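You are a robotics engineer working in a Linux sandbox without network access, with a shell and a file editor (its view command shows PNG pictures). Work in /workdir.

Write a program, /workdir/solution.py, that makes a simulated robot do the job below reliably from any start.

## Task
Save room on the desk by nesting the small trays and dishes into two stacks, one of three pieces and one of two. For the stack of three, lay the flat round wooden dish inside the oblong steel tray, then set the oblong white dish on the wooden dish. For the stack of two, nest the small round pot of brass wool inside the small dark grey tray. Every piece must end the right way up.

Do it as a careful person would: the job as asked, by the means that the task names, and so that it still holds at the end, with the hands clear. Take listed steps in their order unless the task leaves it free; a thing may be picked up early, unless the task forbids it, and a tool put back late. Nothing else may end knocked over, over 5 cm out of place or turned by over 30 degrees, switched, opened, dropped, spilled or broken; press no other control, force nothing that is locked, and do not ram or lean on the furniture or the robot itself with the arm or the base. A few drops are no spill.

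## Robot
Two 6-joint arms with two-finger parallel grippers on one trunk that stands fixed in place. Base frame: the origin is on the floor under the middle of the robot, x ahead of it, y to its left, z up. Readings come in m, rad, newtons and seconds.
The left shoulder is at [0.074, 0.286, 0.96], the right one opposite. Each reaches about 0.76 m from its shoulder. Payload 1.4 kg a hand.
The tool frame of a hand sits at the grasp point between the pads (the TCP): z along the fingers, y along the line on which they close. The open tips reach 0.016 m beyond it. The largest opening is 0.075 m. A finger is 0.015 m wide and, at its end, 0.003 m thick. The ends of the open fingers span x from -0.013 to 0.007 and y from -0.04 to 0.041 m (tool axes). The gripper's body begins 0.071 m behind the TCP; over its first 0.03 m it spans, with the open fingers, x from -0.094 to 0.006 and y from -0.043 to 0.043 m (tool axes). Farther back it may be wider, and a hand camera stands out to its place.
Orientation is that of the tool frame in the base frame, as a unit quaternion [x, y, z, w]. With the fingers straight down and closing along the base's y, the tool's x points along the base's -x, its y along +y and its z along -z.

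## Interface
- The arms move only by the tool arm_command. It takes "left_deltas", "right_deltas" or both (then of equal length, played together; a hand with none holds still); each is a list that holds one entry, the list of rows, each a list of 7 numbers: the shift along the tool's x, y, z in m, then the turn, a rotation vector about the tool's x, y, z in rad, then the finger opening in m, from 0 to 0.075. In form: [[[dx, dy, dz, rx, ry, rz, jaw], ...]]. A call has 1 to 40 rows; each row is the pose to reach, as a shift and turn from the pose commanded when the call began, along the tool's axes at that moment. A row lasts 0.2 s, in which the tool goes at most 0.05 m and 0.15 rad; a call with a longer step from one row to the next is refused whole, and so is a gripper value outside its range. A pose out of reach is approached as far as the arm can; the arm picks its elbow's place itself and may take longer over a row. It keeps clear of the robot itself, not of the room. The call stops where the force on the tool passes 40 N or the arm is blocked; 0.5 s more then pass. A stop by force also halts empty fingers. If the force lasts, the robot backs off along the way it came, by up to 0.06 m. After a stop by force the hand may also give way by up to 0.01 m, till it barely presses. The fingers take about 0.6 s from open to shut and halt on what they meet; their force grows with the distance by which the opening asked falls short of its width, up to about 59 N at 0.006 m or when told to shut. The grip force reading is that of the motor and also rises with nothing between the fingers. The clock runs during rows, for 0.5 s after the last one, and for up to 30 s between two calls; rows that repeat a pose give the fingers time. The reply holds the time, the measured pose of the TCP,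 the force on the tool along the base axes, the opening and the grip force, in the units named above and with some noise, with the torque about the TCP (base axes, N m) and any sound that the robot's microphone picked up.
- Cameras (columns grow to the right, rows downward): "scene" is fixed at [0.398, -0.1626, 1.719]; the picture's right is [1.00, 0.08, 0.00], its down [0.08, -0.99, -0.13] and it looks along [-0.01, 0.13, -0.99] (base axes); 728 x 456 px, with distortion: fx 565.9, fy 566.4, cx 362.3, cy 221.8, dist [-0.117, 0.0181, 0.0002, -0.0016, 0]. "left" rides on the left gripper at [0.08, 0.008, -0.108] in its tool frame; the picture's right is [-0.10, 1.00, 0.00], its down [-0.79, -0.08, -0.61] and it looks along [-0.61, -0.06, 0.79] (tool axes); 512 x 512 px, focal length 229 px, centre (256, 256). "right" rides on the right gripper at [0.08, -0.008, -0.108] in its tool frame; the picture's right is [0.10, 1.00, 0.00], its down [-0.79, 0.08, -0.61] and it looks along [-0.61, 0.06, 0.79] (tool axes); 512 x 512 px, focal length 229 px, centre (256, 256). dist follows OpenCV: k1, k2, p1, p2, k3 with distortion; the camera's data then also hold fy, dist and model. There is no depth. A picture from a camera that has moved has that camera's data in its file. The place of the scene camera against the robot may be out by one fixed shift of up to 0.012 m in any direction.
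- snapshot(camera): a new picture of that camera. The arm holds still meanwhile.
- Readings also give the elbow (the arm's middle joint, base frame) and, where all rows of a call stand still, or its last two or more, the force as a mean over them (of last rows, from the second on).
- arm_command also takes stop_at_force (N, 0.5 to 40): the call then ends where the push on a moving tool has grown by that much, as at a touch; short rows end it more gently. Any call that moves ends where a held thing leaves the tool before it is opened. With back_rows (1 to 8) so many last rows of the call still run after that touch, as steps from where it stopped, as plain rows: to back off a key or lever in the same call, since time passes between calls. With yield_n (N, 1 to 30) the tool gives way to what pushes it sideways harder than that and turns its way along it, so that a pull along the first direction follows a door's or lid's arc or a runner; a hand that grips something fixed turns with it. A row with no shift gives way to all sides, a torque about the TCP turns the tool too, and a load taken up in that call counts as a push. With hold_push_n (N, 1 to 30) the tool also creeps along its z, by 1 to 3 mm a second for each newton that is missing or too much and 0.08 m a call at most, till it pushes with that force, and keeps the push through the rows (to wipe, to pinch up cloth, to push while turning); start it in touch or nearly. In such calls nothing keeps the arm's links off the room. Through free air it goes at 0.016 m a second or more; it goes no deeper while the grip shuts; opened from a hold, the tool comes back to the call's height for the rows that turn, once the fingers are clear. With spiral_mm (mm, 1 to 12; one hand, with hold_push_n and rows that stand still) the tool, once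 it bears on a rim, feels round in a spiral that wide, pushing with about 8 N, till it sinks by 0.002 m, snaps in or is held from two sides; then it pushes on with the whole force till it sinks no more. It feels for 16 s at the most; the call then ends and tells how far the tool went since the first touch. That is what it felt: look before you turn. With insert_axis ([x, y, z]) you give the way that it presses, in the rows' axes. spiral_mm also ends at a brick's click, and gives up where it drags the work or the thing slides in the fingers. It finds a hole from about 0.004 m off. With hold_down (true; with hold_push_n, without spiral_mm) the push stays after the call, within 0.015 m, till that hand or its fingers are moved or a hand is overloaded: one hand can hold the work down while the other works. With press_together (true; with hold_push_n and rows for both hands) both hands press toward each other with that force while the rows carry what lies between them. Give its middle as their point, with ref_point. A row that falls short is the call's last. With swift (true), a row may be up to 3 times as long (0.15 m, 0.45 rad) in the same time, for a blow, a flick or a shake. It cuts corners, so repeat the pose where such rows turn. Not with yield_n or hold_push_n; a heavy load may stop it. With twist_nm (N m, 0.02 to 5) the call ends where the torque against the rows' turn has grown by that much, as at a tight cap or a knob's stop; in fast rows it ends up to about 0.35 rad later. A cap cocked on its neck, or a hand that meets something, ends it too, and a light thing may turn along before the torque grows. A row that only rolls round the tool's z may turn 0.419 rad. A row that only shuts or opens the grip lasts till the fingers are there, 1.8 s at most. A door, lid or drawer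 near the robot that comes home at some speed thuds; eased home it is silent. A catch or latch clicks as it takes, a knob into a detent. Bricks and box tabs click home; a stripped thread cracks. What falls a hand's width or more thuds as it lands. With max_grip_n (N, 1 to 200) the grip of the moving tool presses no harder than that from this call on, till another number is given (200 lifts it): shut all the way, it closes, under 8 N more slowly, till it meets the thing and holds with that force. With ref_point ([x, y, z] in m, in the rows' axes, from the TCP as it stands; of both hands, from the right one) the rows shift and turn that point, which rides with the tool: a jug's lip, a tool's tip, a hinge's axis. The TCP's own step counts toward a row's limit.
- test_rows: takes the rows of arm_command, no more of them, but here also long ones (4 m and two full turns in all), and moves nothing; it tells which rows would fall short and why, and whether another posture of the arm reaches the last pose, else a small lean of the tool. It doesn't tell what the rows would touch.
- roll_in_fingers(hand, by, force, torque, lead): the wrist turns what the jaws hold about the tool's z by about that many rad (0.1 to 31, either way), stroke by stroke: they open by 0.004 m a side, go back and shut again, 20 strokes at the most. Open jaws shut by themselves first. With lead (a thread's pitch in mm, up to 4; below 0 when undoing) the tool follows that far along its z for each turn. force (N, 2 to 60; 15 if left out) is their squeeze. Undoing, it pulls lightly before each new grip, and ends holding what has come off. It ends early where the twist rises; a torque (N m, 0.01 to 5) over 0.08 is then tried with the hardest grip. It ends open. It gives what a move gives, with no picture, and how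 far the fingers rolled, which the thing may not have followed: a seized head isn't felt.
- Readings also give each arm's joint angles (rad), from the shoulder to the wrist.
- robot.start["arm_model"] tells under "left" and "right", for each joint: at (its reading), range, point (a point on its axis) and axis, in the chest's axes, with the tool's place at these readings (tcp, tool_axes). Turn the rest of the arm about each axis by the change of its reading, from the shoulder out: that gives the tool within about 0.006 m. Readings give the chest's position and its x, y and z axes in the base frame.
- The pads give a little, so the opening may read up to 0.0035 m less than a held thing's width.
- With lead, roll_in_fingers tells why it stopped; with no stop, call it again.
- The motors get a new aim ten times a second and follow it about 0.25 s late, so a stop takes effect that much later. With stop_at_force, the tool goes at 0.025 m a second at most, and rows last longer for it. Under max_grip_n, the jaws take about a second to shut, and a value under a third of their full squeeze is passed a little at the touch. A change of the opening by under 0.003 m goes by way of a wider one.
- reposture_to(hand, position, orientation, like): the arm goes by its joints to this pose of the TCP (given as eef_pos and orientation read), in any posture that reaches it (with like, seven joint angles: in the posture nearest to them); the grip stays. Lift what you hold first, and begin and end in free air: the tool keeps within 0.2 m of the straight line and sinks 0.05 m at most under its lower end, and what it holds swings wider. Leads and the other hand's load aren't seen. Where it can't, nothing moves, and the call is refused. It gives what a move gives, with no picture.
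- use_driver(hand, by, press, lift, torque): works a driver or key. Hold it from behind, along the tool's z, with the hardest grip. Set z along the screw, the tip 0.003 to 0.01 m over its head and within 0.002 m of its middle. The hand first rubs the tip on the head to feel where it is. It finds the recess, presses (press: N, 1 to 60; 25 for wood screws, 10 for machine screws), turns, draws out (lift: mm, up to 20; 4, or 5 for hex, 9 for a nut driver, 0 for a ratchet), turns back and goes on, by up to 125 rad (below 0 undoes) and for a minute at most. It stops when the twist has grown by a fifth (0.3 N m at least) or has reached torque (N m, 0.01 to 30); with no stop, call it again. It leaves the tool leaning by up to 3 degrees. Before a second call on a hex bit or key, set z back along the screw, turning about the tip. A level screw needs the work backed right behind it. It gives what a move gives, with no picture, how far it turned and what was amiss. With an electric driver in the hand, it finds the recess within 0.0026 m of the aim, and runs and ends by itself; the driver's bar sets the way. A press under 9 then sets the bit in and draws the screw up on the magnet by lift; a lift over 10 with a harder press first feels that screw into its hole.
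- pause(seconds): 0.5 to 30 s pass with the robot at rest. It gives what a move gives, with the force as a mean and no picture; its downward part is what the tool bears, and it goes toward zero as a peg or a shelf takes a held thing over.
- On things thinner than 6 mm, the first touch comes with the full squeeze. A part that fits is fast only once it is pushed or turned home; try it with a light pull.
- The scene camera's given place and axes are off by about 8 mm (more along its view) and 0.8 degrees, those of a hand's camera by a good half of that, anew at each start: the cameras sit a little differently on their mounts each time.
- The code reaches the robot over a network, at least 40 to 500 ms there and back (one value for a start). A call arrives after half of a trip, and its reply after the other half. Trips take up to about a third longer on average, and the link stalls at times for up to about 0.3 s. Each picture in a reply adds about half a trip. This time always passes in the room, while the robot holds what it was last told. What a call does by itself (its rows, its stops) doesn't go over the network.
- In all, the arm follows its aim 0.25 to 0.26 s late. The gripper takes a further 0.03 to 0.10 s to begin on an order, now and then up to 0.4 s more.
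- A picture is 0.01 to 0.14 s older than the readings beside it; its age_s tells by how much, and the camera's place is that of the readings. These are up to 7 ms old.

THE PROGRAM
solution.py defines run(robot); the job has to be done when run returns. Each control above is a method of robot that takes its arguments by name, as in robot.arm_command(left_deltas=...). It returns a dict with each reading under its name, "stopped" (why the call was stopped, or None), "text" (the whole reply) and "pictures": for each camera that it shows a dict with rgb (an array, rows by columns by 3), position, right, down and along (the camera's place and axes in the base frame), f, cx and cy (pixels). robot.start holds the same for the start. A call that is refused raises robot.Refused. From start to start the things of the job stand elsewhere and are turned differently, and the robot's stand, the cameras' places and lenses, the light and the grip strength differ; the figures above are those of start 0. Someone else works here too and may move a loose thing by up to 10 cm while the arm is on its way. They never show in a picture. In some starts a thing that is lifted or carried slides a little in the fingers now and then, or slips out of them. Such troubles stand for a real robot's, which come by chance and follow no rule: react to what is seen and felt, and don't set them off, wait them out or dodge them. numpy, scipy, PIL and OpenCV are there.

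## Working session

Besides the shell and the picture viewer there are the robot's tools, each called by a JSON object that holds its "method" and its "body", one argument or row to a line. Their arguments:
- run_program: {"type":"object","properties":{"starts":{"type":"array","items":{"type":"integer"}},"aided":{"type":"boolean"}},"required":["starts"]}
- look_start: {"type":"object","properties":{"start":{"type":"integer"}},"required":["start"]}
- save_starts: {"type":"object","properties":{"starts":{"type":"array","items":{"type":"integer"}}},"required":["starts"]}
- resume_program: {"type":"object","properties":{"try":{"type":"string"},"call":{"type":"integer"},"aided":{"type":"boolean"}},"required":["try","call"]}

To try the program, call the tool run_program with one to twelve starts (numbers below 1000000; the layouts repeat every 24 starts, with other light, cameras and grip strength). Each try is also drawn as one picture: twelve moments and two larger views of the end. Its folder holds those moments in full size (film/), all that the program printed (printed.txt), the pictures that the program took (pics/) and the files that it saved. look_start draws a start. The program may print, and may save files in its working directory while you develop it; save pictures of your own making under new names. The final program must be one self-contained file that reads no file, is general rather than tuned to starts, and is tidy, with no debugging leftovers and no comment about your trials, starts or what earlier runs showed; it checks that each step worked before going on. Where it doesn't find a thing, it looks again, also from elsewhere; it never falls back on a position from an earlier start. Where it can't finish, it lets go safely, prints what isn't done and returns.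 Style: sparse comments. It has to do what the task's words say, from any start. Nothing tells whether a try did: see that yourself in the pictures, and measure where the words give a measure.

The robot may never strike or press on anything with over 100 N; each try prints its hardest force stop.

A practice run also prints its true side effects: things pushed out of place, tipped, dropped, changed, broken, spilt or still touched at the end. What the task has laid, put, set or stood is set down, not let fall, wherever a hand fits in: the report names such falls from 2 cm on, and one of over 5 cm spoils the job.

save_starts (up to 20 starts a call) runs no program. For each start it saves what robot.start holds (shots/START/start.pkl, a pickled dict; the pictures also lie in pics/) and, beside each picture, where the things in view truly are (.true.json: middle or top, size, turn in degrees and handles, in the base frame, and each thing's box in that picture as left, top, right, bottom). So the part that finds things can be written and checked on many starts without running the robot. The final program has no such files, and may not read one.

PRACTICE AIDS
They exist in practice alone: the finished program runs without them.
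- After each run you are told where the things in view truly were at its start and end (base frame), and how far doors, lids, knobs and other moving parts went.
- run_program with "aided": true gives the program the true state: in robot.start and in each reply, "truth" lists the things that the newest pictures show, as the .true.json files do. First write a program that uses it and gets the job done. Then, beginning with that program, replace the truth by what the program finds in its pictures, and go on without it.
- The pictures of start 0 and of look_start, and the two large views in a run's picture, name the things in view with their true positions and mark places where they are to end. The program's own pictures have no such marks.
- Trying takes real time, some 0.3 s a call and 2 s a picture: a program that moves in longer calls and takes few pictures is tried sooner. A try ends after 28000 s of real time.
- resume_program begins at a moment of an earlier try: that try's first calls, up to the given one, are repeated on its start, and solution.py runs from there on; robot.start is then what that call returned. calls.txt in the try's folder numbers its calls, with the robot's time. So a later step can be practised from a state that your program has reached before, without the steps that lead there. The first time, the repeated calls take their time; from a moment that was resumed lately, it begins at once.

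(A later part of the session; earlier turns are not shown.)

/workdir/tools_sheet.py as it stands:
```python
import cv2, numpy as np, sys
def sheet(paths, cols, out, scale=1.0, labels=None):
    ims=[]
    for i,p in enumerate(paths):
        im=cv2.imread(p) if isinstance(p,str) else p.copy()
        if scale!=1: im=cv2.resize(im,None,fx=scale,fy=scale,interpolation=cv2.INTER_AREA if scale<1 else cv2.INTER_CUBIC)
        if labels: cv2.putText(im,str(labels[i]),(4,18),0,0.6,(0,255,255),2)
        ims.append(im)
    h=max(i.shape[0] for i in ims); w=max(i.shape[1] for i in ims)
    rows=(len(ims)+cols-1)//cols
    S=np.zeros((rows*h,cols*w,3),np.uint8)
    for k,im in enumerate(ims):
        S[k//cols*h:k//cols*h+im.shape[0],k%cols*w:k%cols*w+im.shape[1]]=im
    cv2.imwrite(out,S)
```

```bash
cd /workdir && ls runs/003_start0 runs/003_start0/pics | head -80; head -c 5000 runs/003_start0/printed.txt; cat runs/003_start0/calls.txt | cut -c1-200 | head -8
```

```text
runs/003_start0:
calls.txt
film
film.png
log.pkl
pics
printed.txt
solution.py

runs/003_start0/pics:
000_left.json
000_left.png
000_right.json
000_right.png
000_scene.json
000_scene.png
004_scene.json
004_scene.png
006_left.json
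006_left.png
009_left.json
009_left.png
011_left.json
011_left.png
013_left.json
013_left.png
016_left.json
016_left.png
018_left.json
018_left.png
023_right.json
023_right.png
025_right.json
025_right.png
029_right.json
029_right.png
031_right.json
031_right.png
034_right.json
034_right.png
036_right.json
036_right.png
037_scene.json
037_scene.png
042_right.json
042_right.png
044_right.json
044_right.png
046_right.json
046_right.png
049_right.json
049_right.png
<class 'list'> [{'name': 'small wooden dish', 'centre': [0.66, -0.237, 0.753], 'size': [0.058, 0.058, 0.007], 'yaw': 16.0, 'tilt': 0, 'foot_top_z': [0.75, 0.757]}, {'name': 'steel rod tray', 'centre': [0.462, 0.105, 0.76], 'size': [0.13, 0.085, 0.02], 'yaw': -138.0, 'tilt': 0, 'foot_top_z': [0.75, 0.77]}, {'name': 'weighing dish', 'centre': [0.334, -0.001, 0.757], 'size': [0.125, 0.07, 0.014], 'yaw': -131.0, 'tilt': 0, 'foot_top_z': [0.75, 0.764]}, {'name': 'brass wool tip cleaner', 'centre': [0.468, -0.173, 0.76], 'size': [0.056, 0.055, 0.02], 'yaw': -21.0, 'tilt': 0, 'foot_top_z': [0.75, 0.77]}, {'name': '
 right t 2.4 cmd [ 0.3  -0.45  0.98] err mm [-0.2  1.4  0.6] deg [-0.13 -0.1  -0.06] F [-3.3, 3.0, -2.4] open 0.075 0.0 stop None pics []
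t: 2.4
left_eef_pos: [0.2705, 0.0426, 0.9562]
left_orientation: [0.002, 1.0, 0.0, 0.003]
left_force: [0.6, 0.6, -0.1]
left_wrist_torque: [0.0, 0.01, 0.01]
left_opening: 0.0751
left_finger_force: 0.0
left_joint angles: [0.794, 0.342, 0.0, 1.515, 1.278, 1.576, 0.791]
left_elbow: [0.1369, 0.2223, 1.21]
right_eef_pos: [0.2998, -0.4486, 0.9806]
right_orientation: [0.15, 0.989, -0.001, 0.001]
right_force: [-3.3, 3.0, -2.4]
right_wrist_torque: [-0.07, -0.05, 0.0]
right_opening: 0.075
right_finger_force: 0.0
right_joint angles: [-0.52, 0.199, 0.0, 1.602, 1.337, 1.573, -0.218]
right_elbow: [0.1251, -0.3363, 1.2185]
right joints allow a turn about the tool's z of: [2.443, -1.92]
chest position: [0.0, -0.0002, 0.9603]
chest axes: [[1.0, 0.0, 0.0], [0.0, 1.0, 0.0], [0.0, 0.0, 1.0]]
['stopped', 'text', 't', 'left_eef_pos', 'left_orientation', 'left_force', 'left_wrist_torque', 'left_opening', 'left_finger_force', 'left_joint angles', 'left_elbow', 'right_eef_pos', 'right_orientation', 'right_force', 'right_wrist_torque', 'right_opening', 'right_finger_force', 'right_joint angles', 'right_elbow', "right joints allow a turn about the tool's z of", 'chest position', 'chest axes', 'truth', 'pictures']
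 left t 5.8 cmd [0.3  0.42 1.  ] err mm [-1.2 -1.3  1.2] deg [ 0.16 -0.32  0.3 ] F [-1.9, -1.6, -1.3] open 0.0751 0.1 stop None pics []
taken
['stopped', 'text', 'taken', 'truth', 'pictures']
 left t 9.8 cmd [0.36 0.   0.92] err mm [-2.3  0.   2.9] deg [-0.28 -0.38  0.55] F [-5.5, 5.2, -1.1] open 0.0751 0.1 stop None pics []
 left t 11.4 cmd [0.36 0.   0.86] err mm [ 0.5 -2.7  5.8] deg [-0.48 -0.54  0.3 ] F [3.1, -3.1, 2.0] open 0.0751 0.0 stop None pics []
 left t 12.7 cmd [0.36 0.   0.81] err mm [ 1.  -3.   6.3] deg [-0.48 -0.54  0.3 ] F [0.3, 0.1, 2.0] open 0.0751 0.1 stop None pics []
 left t 15.0 cmd [0.48 0.09 0.86] err mm [ 1.7 -0.9  4.4] deg [-0.29 -0.76 -0.23] F [-9.0, 5.0, -0.6] open 0.0751 0.0 stop None pics []
 left t 16.4 cmd [0.48 0.09 0.81] err mm [-1.8  0.5 -7.3] deg [ 0.54  0.82 -0.09] F [9.5, -4.9, -2.5] open 0.0751 0.1 stop None pics []
 left t 18.4 cmd [0.46  0.105 0.8  ] err mm [-1.3 -0.1 -4.6] deg [0.43 0.42 0.23] F [4.7, -2.2, -1.7] open 0.0751 0.0 stop None pics []
 left t 20.4 cmd [0.46  0.105 0.9  ] err mm [ 0.6 -0.5  6. ] deg [-0.38 -0.62 -0.09] F [-6.6, 2.7, -1.7] open 0.0751 0.1 stop None pics []
 left t 23.8 cmd [0.3  0.42 1.  ] err mm [-1.5  1.3 -4.3] deg [-0.36  0.87  0.06] F [0.5, -0.6, -1.2] open 0.0751 0.1 stop None pics []
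 right t 27.0 cmd [ 0.48 -0.17  0.86] err mm [-1.3 -1.3  3.1] deg [ 0.15 -0.21 -0.17] F [-7.2, -2.3, -0.6] open 0.075 0.0 stop None pics []
 right t 28.4 cmd [ 0.48 -0.17  0.8 ] err mm [2.2 0.8 4. ] deg [ 0.33 -0.65 -0.17] F [0.1, -0.5, 1.4] open 0.075 0.0 stop None pics []
 right t 29.8 cmd [ 0.48 -0.17  0.86] err mm [-2.1 -1.  -9.1] deg [-0.15  1.02 -0.17] F [-5.3, -1.6, -1.5] open 0.075 0.1 stop None pics []
 right t 31.6 cmd [ 0.593 -0.11   0.86 ] err mm [-0.6 -0.4  0.7] deg [0.02 0.12 0.01] F [2.9, 0.8, 0.5] open 0.075 0.0 stop None pics []
 right t 33.0 cmd [ 0.593 -0.11   0.8  ] err mm [0.3 0.2 7.6] deg [ 0.26 -0.66  0.02] F [3.0, 1.0, 1.4] open 0.075 0.2 stop None pics []
 right t 35.0 cmd [ 0.66  -0.237  0.84 ] err mm [ 3.2 -0.5  9.2] deg [ 0.02 -1.04 -0.14] F [-6.7, -0.5, -0.1] open 0.075 0.1 stop None pics []
 right t 36.4 cmd [ 0.66  -0.237  0.8  ] err mm [ 2.1 -0.3 10.7] deg [ 0.01 -0.82 -0.14] F [-1.4, 0.0, 2.2] open 0.075 0.1 stop None pics []
 right t 39.0 cmd [ 0.5   -0.237  0.9  ] err mm [ 2.2 -0.3 -5.8] deg [0.22 0.21 0.05] F [7.2, -0.3, 0.8] open 0.075 0.1 stop None pics []
 right t 42.0 cmd [ 0.3  -0.45  0.98] err mm [-0.1  1.2 -3.1] deg [ 0.46  0.74 -0.06] F [-1.3, 0.6, -2.7] open 0.075 0.1 stop None pics []
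 right t 43.4 cmd [ 0.3  -0.45  0.98] err mm [ 0.   1.2 -3.1] deg [ 0.44  0.63 -0.06] F [0.6, 1.0, -2.3] open 0.075 0.1 stop None pics []
 right t 45.2 cmd [ 0.3  -0.45  0.98] err mm [ 0.5  0.7 -2.1] deg [ 0.43  0.51 -0.06] F [-1.5, 1.3, -2.2] open 0.0501 0.0 stop None pics []
 right t 47.0 cmd [ 0.3  -0.45  0.98] err mm [ 0.4  0.5 -2. ] deg [ 0.31  0.53 -0.06] F [-0.2, 0.5, -2.1] open 0.0251 0.1 stop None pics []
 right t 48.8 cmd [ 0.3  -0.45  0.98] err mm [ 0.6  0.6 -2. ] deg [ 0.3   0.42 -0.06] F [1.2, -1 2.4 s arm_command
2 5.8 s arm_command
3 5.9 s snapshot
4 9.8 s arm_command
5 9.9 s snapshot
6 11.4 s arm_command
7 11.5 s snapshot
8 12.7 s arm_command
```

View /workdir/runs/003_start0/film.png

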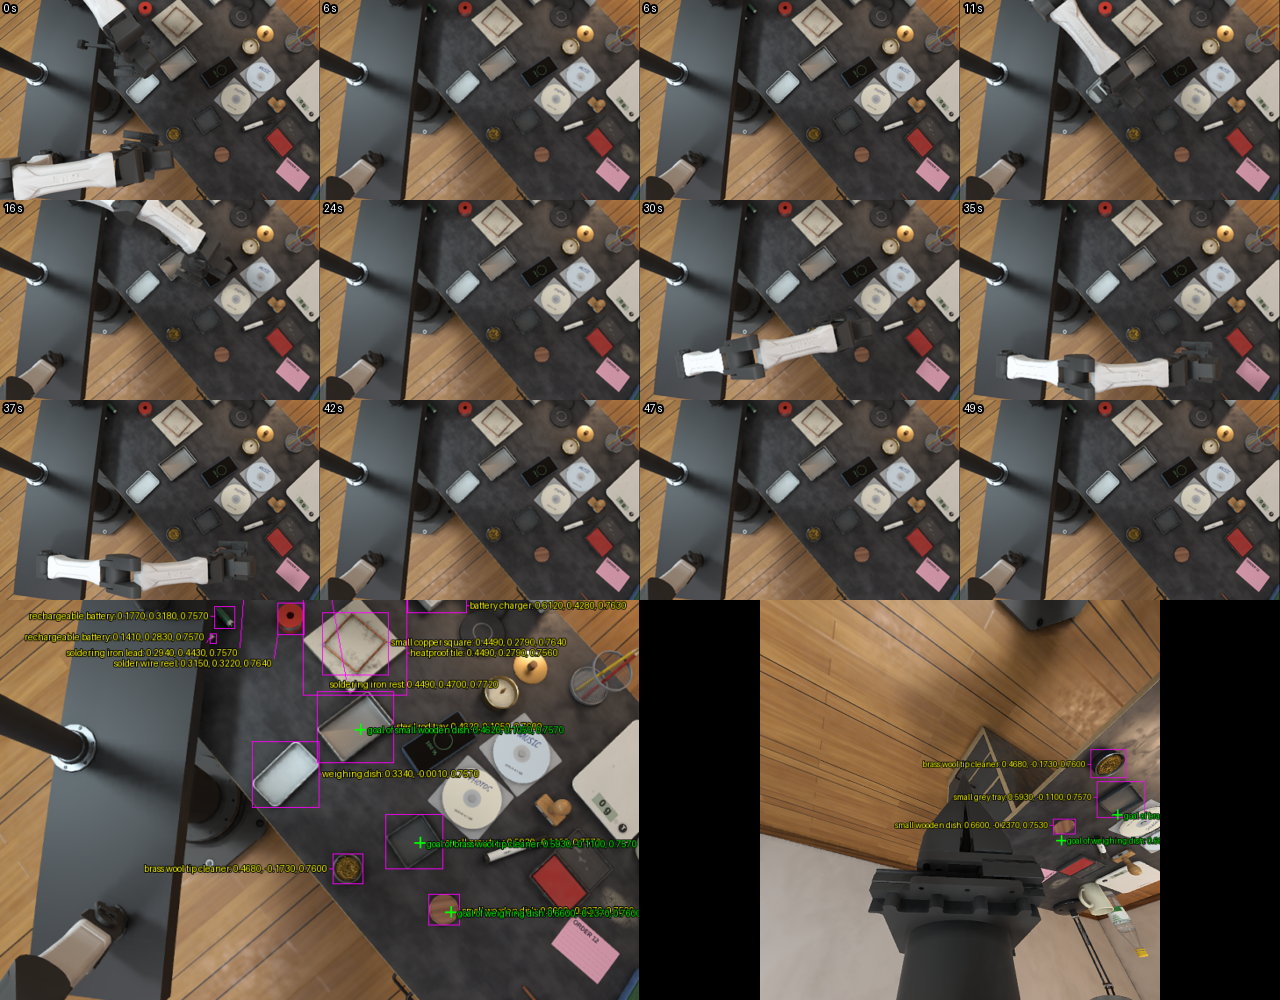

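```bash
cd /workdir && python3 -c "
from tools_sheet import sheet
d='runs/003_start0/pics/'
sheet([d+n+'.png' for n in ['006_left','009_left','011_left','013_left','016_left','018_left']],3,'viz/a.jpg',1)
sheet([d+n+'.png' for n in ['023_right','025_right','029_right','031_right','034_right','036_right']],3,'viz/b.jpg',1)
"
```

```text
(no output)
```

View /workdir/viz/a.jpg

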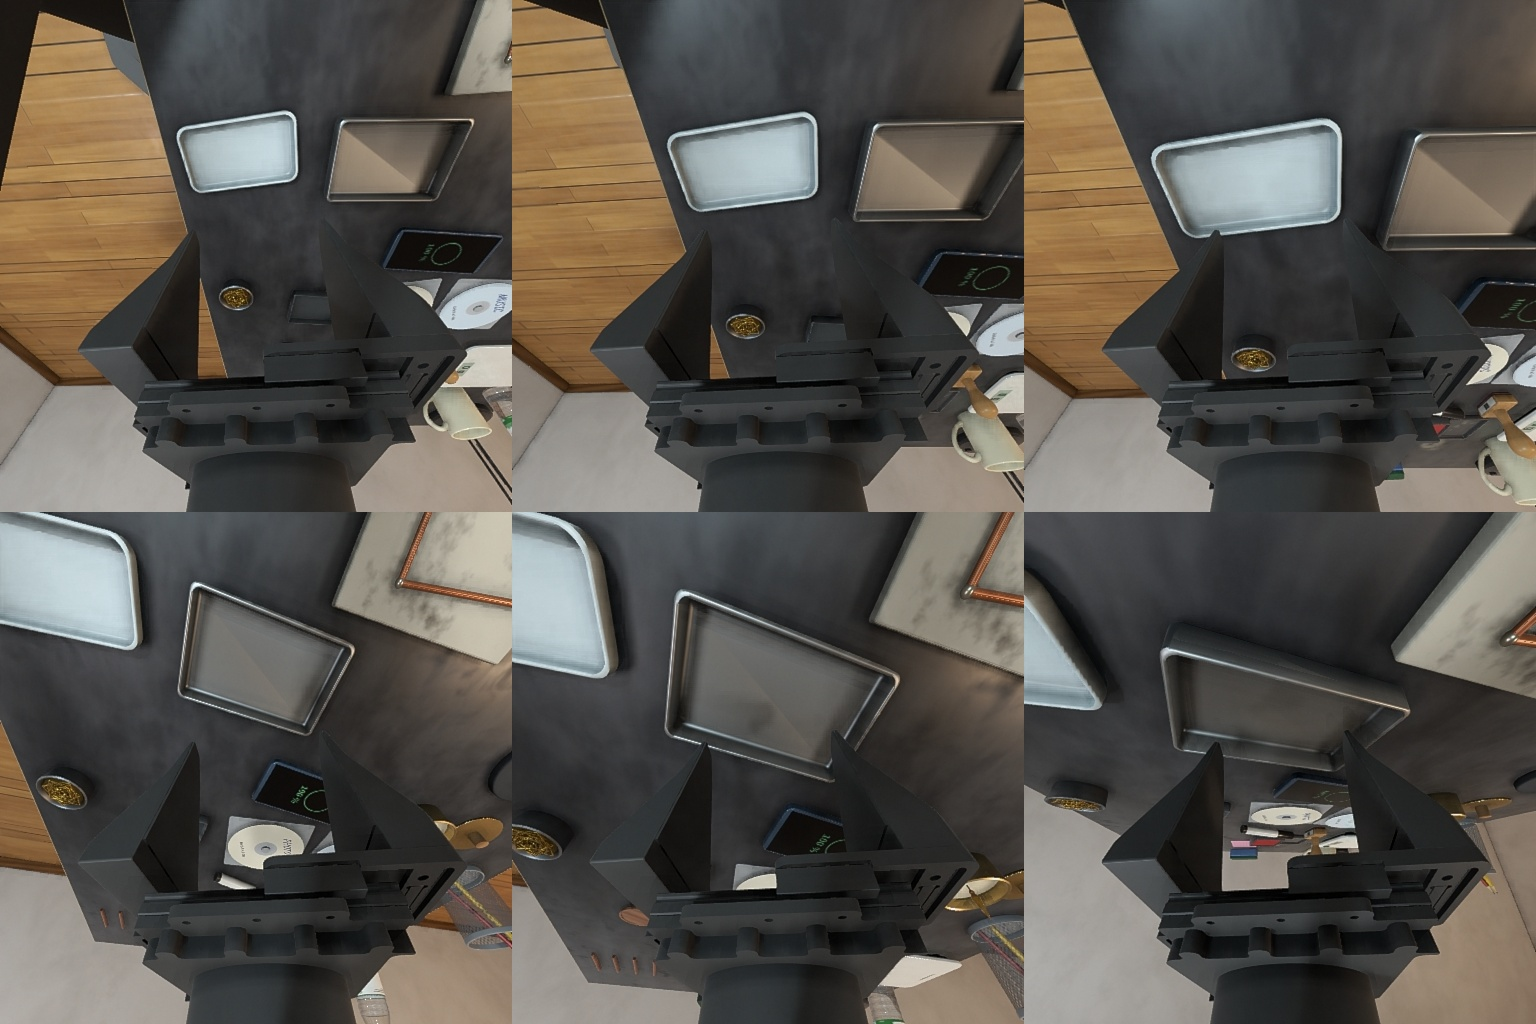

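View /workdir/viz/b.jpg

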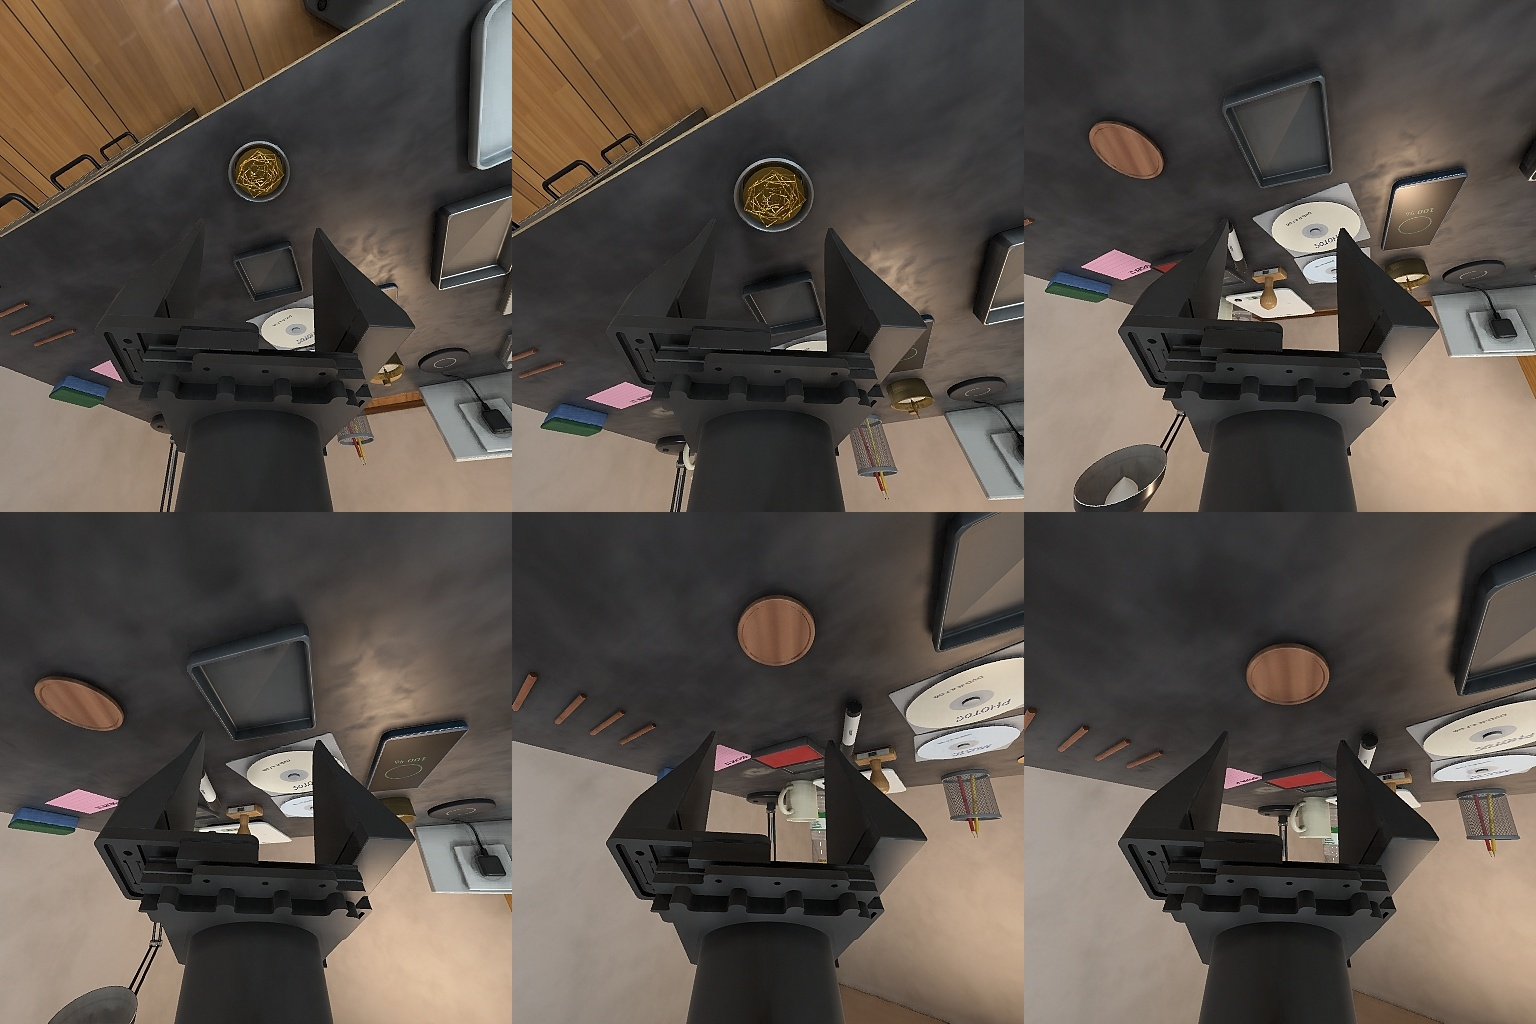

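```bash
cd /workdir && python3 -c "
from tools_sheet import sheet
import cv2
d='runs/003_start0/pics/'
def c(n,x,y,w=256,h=210):
    im=cv2.imread(d+n+'.png')[y:y+h,x:x+w]; im=(255*(im/255.)**0.75).astype('uint8'); return cv2.resize(im,None,fx=3,fy=3,interpolation=cv2.INTER_CUBIC)
sheet([c('011_left',100,70),c('016_left',140,70),c('018_left',130,80),c('031_right',130,70),c('036_right',130,70),c('025_right',130,90)],2,'viz/a.jpg',1)
"
```

```text
(no output)
```

View /workdir/viz/a.jpg

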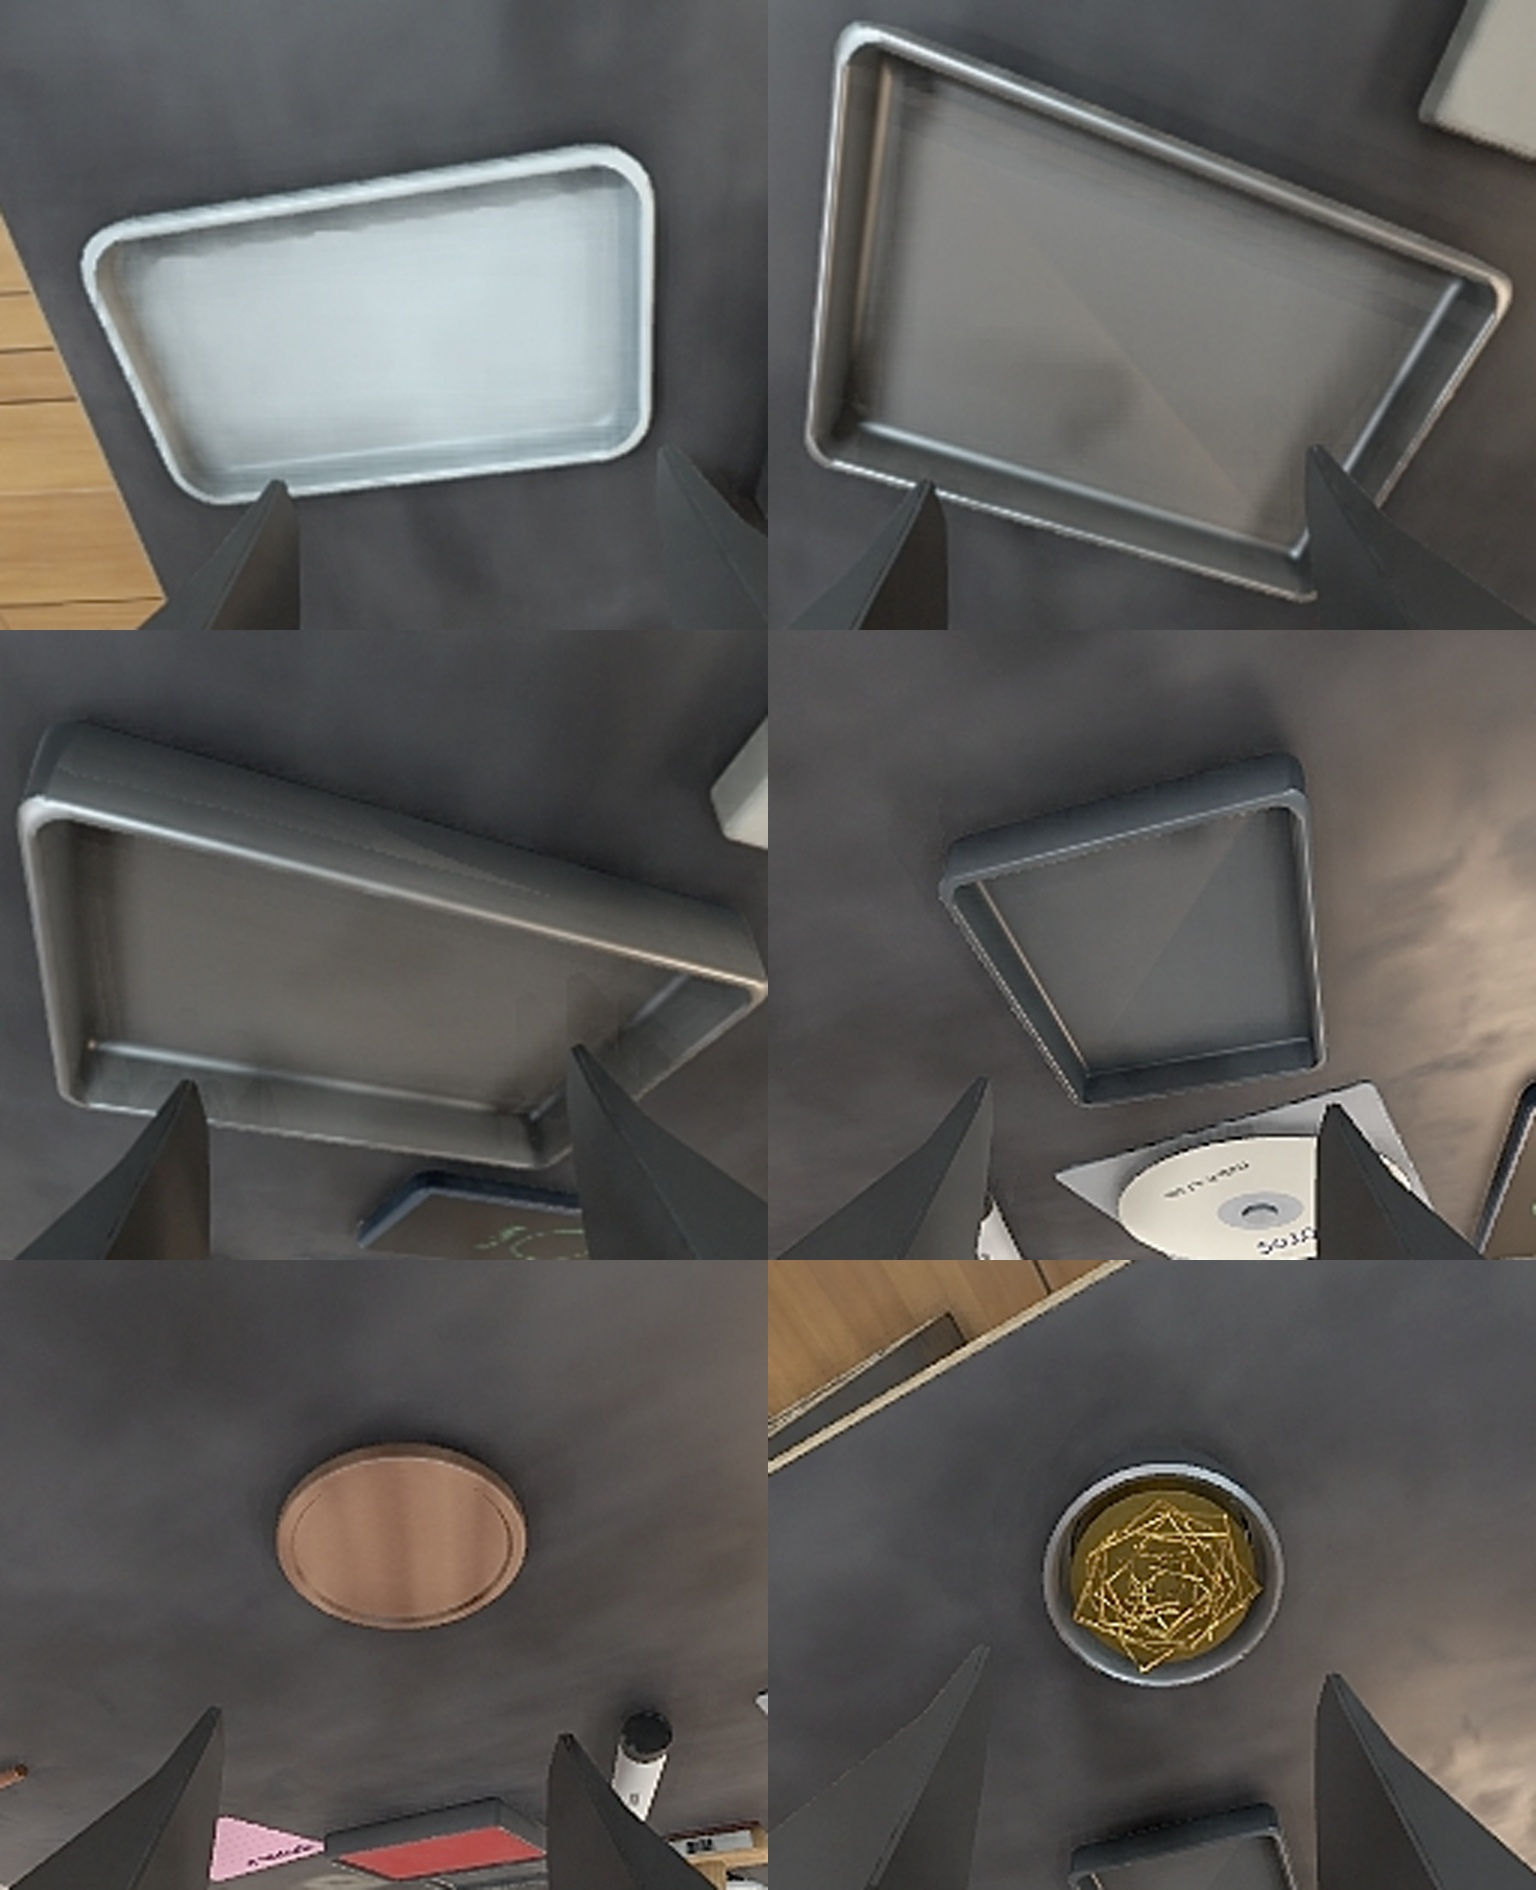

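```bash
cd /workdir && cat > exp/geo.py <<'E'
import numpy as np, cv2, pickle
from scipy.spatial.transform import Rotation as Rot
from scipy.optimize import least_squares
from scipy.ndimage import map_coordinates, gaussian_filter
np.set_printoptions(precision=4,suppress=True,linewidth=200)
class Cam:
    def __init__(s,p):
        s.rgb=p['rgb']; s.p=np.array(p['position'],float)
        R=np.array([p['right'],p['down'],p['along']],float).T
        u,_,v=np.linalg.svd(R); s.R=u@v
        s.f=np.array([p['f'],p.get('fy',p['f'])]); s.c=np.array([p['cx'],p['cy']]); s.dist=p.get('dist')
    def proj(s,P):
        X=(P-s.p)@s.R; x=X[...,:2]/np.maximum(X[...,2:],1e-3)
        if s.dist is not None:
            k1,k2,p1,p2,k3=s.dist; r2=(x**2).sum(-1,keepdims=True); a,b=x[...,:1],x[...,1:]
            x=x*(1+k1*r2+k2*r2**2+k3*r2**3)+np.concatenate([2*p1*a*b+p2*(r2+2*a*a),p1*(r2+2*b*b)+2*p2*a*b],-1)
        return x*s.f+s.c
def rect(cam,c,yaw,z,half=(0.075,0.055),res=0.0002):
    xs=np.arange(-half[0],half[0],res); ys=np.arange(half[1],-half[1],-res)
    X,Y=np.meshgrid(xs,ys); cs,sn=np.cos(yaw),np.sin(yaw)
    P=np.stack([c[0]+cs*X-sn*Y,c[1]+sn*X+cs*Y,0*X+z],-1)
    uv=cam.proj(P).astype('float32')
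    return cv2.remap(cam.rgb,uv[...,0],uv[...,1],cv2.INTER_CUBIC)
E
cat > exp/m1.py <<'E'
import sys; sys.path.insert(0,'exp'); sys.path.insert(0,'.')
from geo import *
from tools_sheet import sheet
D=pickle.load(open('runs/003_start0/log.pkl','rb'))
S=[e for e in D['log'] if e['kind']=='snap']
out=[]
T={'steel':([0.462,0.105],-138,0.77),'white':([0.334,-0.001],-131,0.764),'grey':([0.593,-0.11],-142,0.764),'pot':([0.468,-0.173],0,0.77),'wood':([0.66,-0.237],0,0.757)}
for e in S:
    if e['tag'] in T:
        cam=Cam(e['r']['pictures'][e['cam']]); c,yaw,z=T[e['tag']]
        im=rect(cam,c,np.radians(yaw),z,(0.1,0.08),0.0004)
        cv2.drawMarker(im,(250,200),(255,0,0))
        out.append(im[...,::-1].copy())
sheet(out,3,'viz/a.jpg')
E
python3 exp/m1.py
```

```text
(no output)
```

View /workdir/viz/a.jpg

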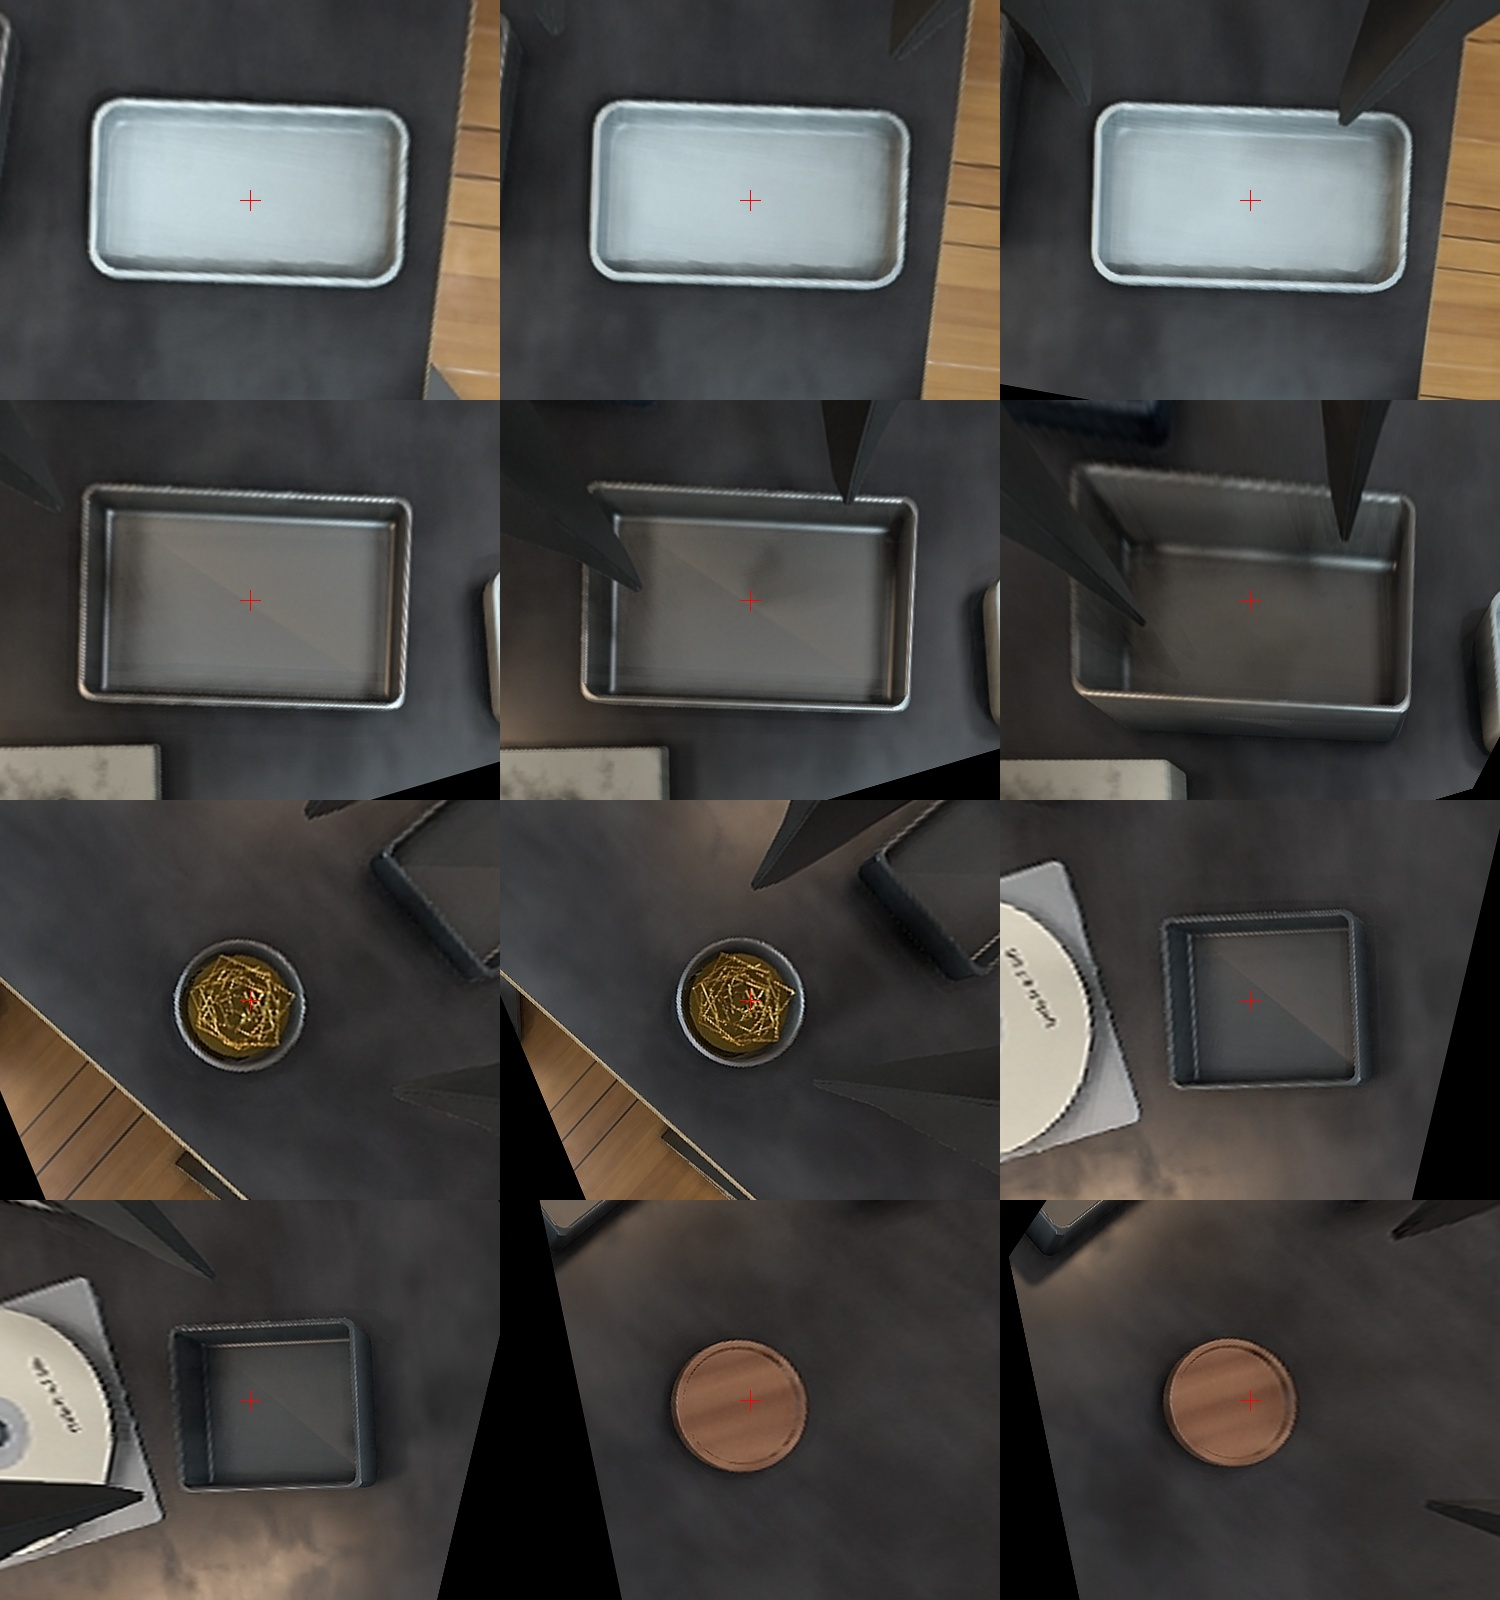

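```bash
cd /workdir && cat > exp/m2.py <<'E'
import sys; sys.path.insert(0,'exp'); sys.path.insert(0,'.')
from geo import *
from tools_sheet import sheet
D=pickle.load(open('runs/003_start0/log.pkl','rb'))
S=[e for e in D['log'] if e['kind']=='snap']
out=[]
T={'steel':([0.462,0.105],-139.3,0.77),'white':([0.334,-0.001],-132.3,0.764),'grey':([0.593,-0.11],-140,0.764)}
for k in (3,5):
    e=S[k]
    cam=Cam(e['r']['pictures'][e['cam']]); c,yaw,z=T[e['tag']]
    im=rect(cam,c,np.radians(yaw),z,(0.075,0.05),0.0001)
    im=(255*(im/255.)**0.7).astype('uint8')
    for x in range(0,1500,50): cv2.line(im,(x,490),(x,510),(255,0,0),1)
    for y in range(0,1000,50): cv2.line(im,(740,y),(760,y),(255,0,0),1)
    out.append(im[...,::-1].copy())
    g=im.mean(2)
    print(e['tag']); print('L',g[450:550,70:200:3].mean(0).round()); print('R',g[450:550,1300:1450:3].mean(0).round()); print('B',g[800:980:3,700:800].mean(1).round())
sheet(out,1,'viz/a.jpg',0.8)
E
python3 exp/m2.py
```

```text
white
L [ 81.  80.  79.  79.  78.  76.  74.  71.  68.  67.  68.  59.  56.  48.  49.  78. 111. 154. 185. 209. 216. 215. 220. 221. 213. 201. 183. 168. 156. 151. 153. 156. 161. 164. 165. 166. 166. 166. 166.
 168. 171. 174. 177. 180.]
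R [124. 133. 132. 132. 131. 129. 129. 129. 131. 133. 136. 138. 141. 142. 143. 143. 145. 152. 165. 181. 192. 199. 203. 208. 213. 211. 197. 168. 131.  97.  78.  74.  77.  82.  86.  88.  88.  89.  89.
  90.  90.  89.  89.  90.  91.  92.  93.  94.  95.  96.]
B [121. 129. 126. 121. 122. 141. 174. 199. 211. 218. 228. 233. 225. 214. 202. 183. 162. 144. 121.  92.  75.  75.  78.  81.  82.  83.  84.  86.  87.  88.  89.  90.  92.  94.  95.  96.  97.  97.  98.
  98.  98.  98.  98.  99.  99. 100.  99.  99.  98.  98.  95.  98.  98.  99.  98.  98.  97.  98.  98.  98.]
steel
L [ 58.  66.  82. 100. 112. 113. 110. 110. 112. 109.  94.  82.  72.  69.  69.  70.  69.  69.  68.  67.  66.  65.  65.  65.  65.  64.  65.  65.  63.  61.  59.  59.  59.  59.  60.  60.  59.  58.  57.
  58.  64.  76.  96. 119.]
R [ 93.  91.  87.  86.  91.  98. 104. 104.  98.  86.  73.  65.  63.  65.  67.  70.  72.  75.  77.  79.  82.  84.  85.  85.  83.  83.  89. 110. 132. 136. 136. 167. 206. 204. 161. 118.  94.  86.  89.
  93.  95.  96.  96.  96.  97.  98.  99.  99. 100. 101.]
B [122. 132. 131. 131. 130. 129. 128. 127. 126. 127. 127. 125. 123. 122. 122. 121. 120. 119. 117. 113. 107. 104. 105. 104. 100.  95.  92.  87.  78.  69.  62.  60.  69.  86.  97. 104. 118. 138. 163.
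 173. 153. 122. 108. 109. 110.  91.  66.  60.  63.  65.  70.  66.  67.  67.  68.  68.  68.  70.  73.  76.]
```

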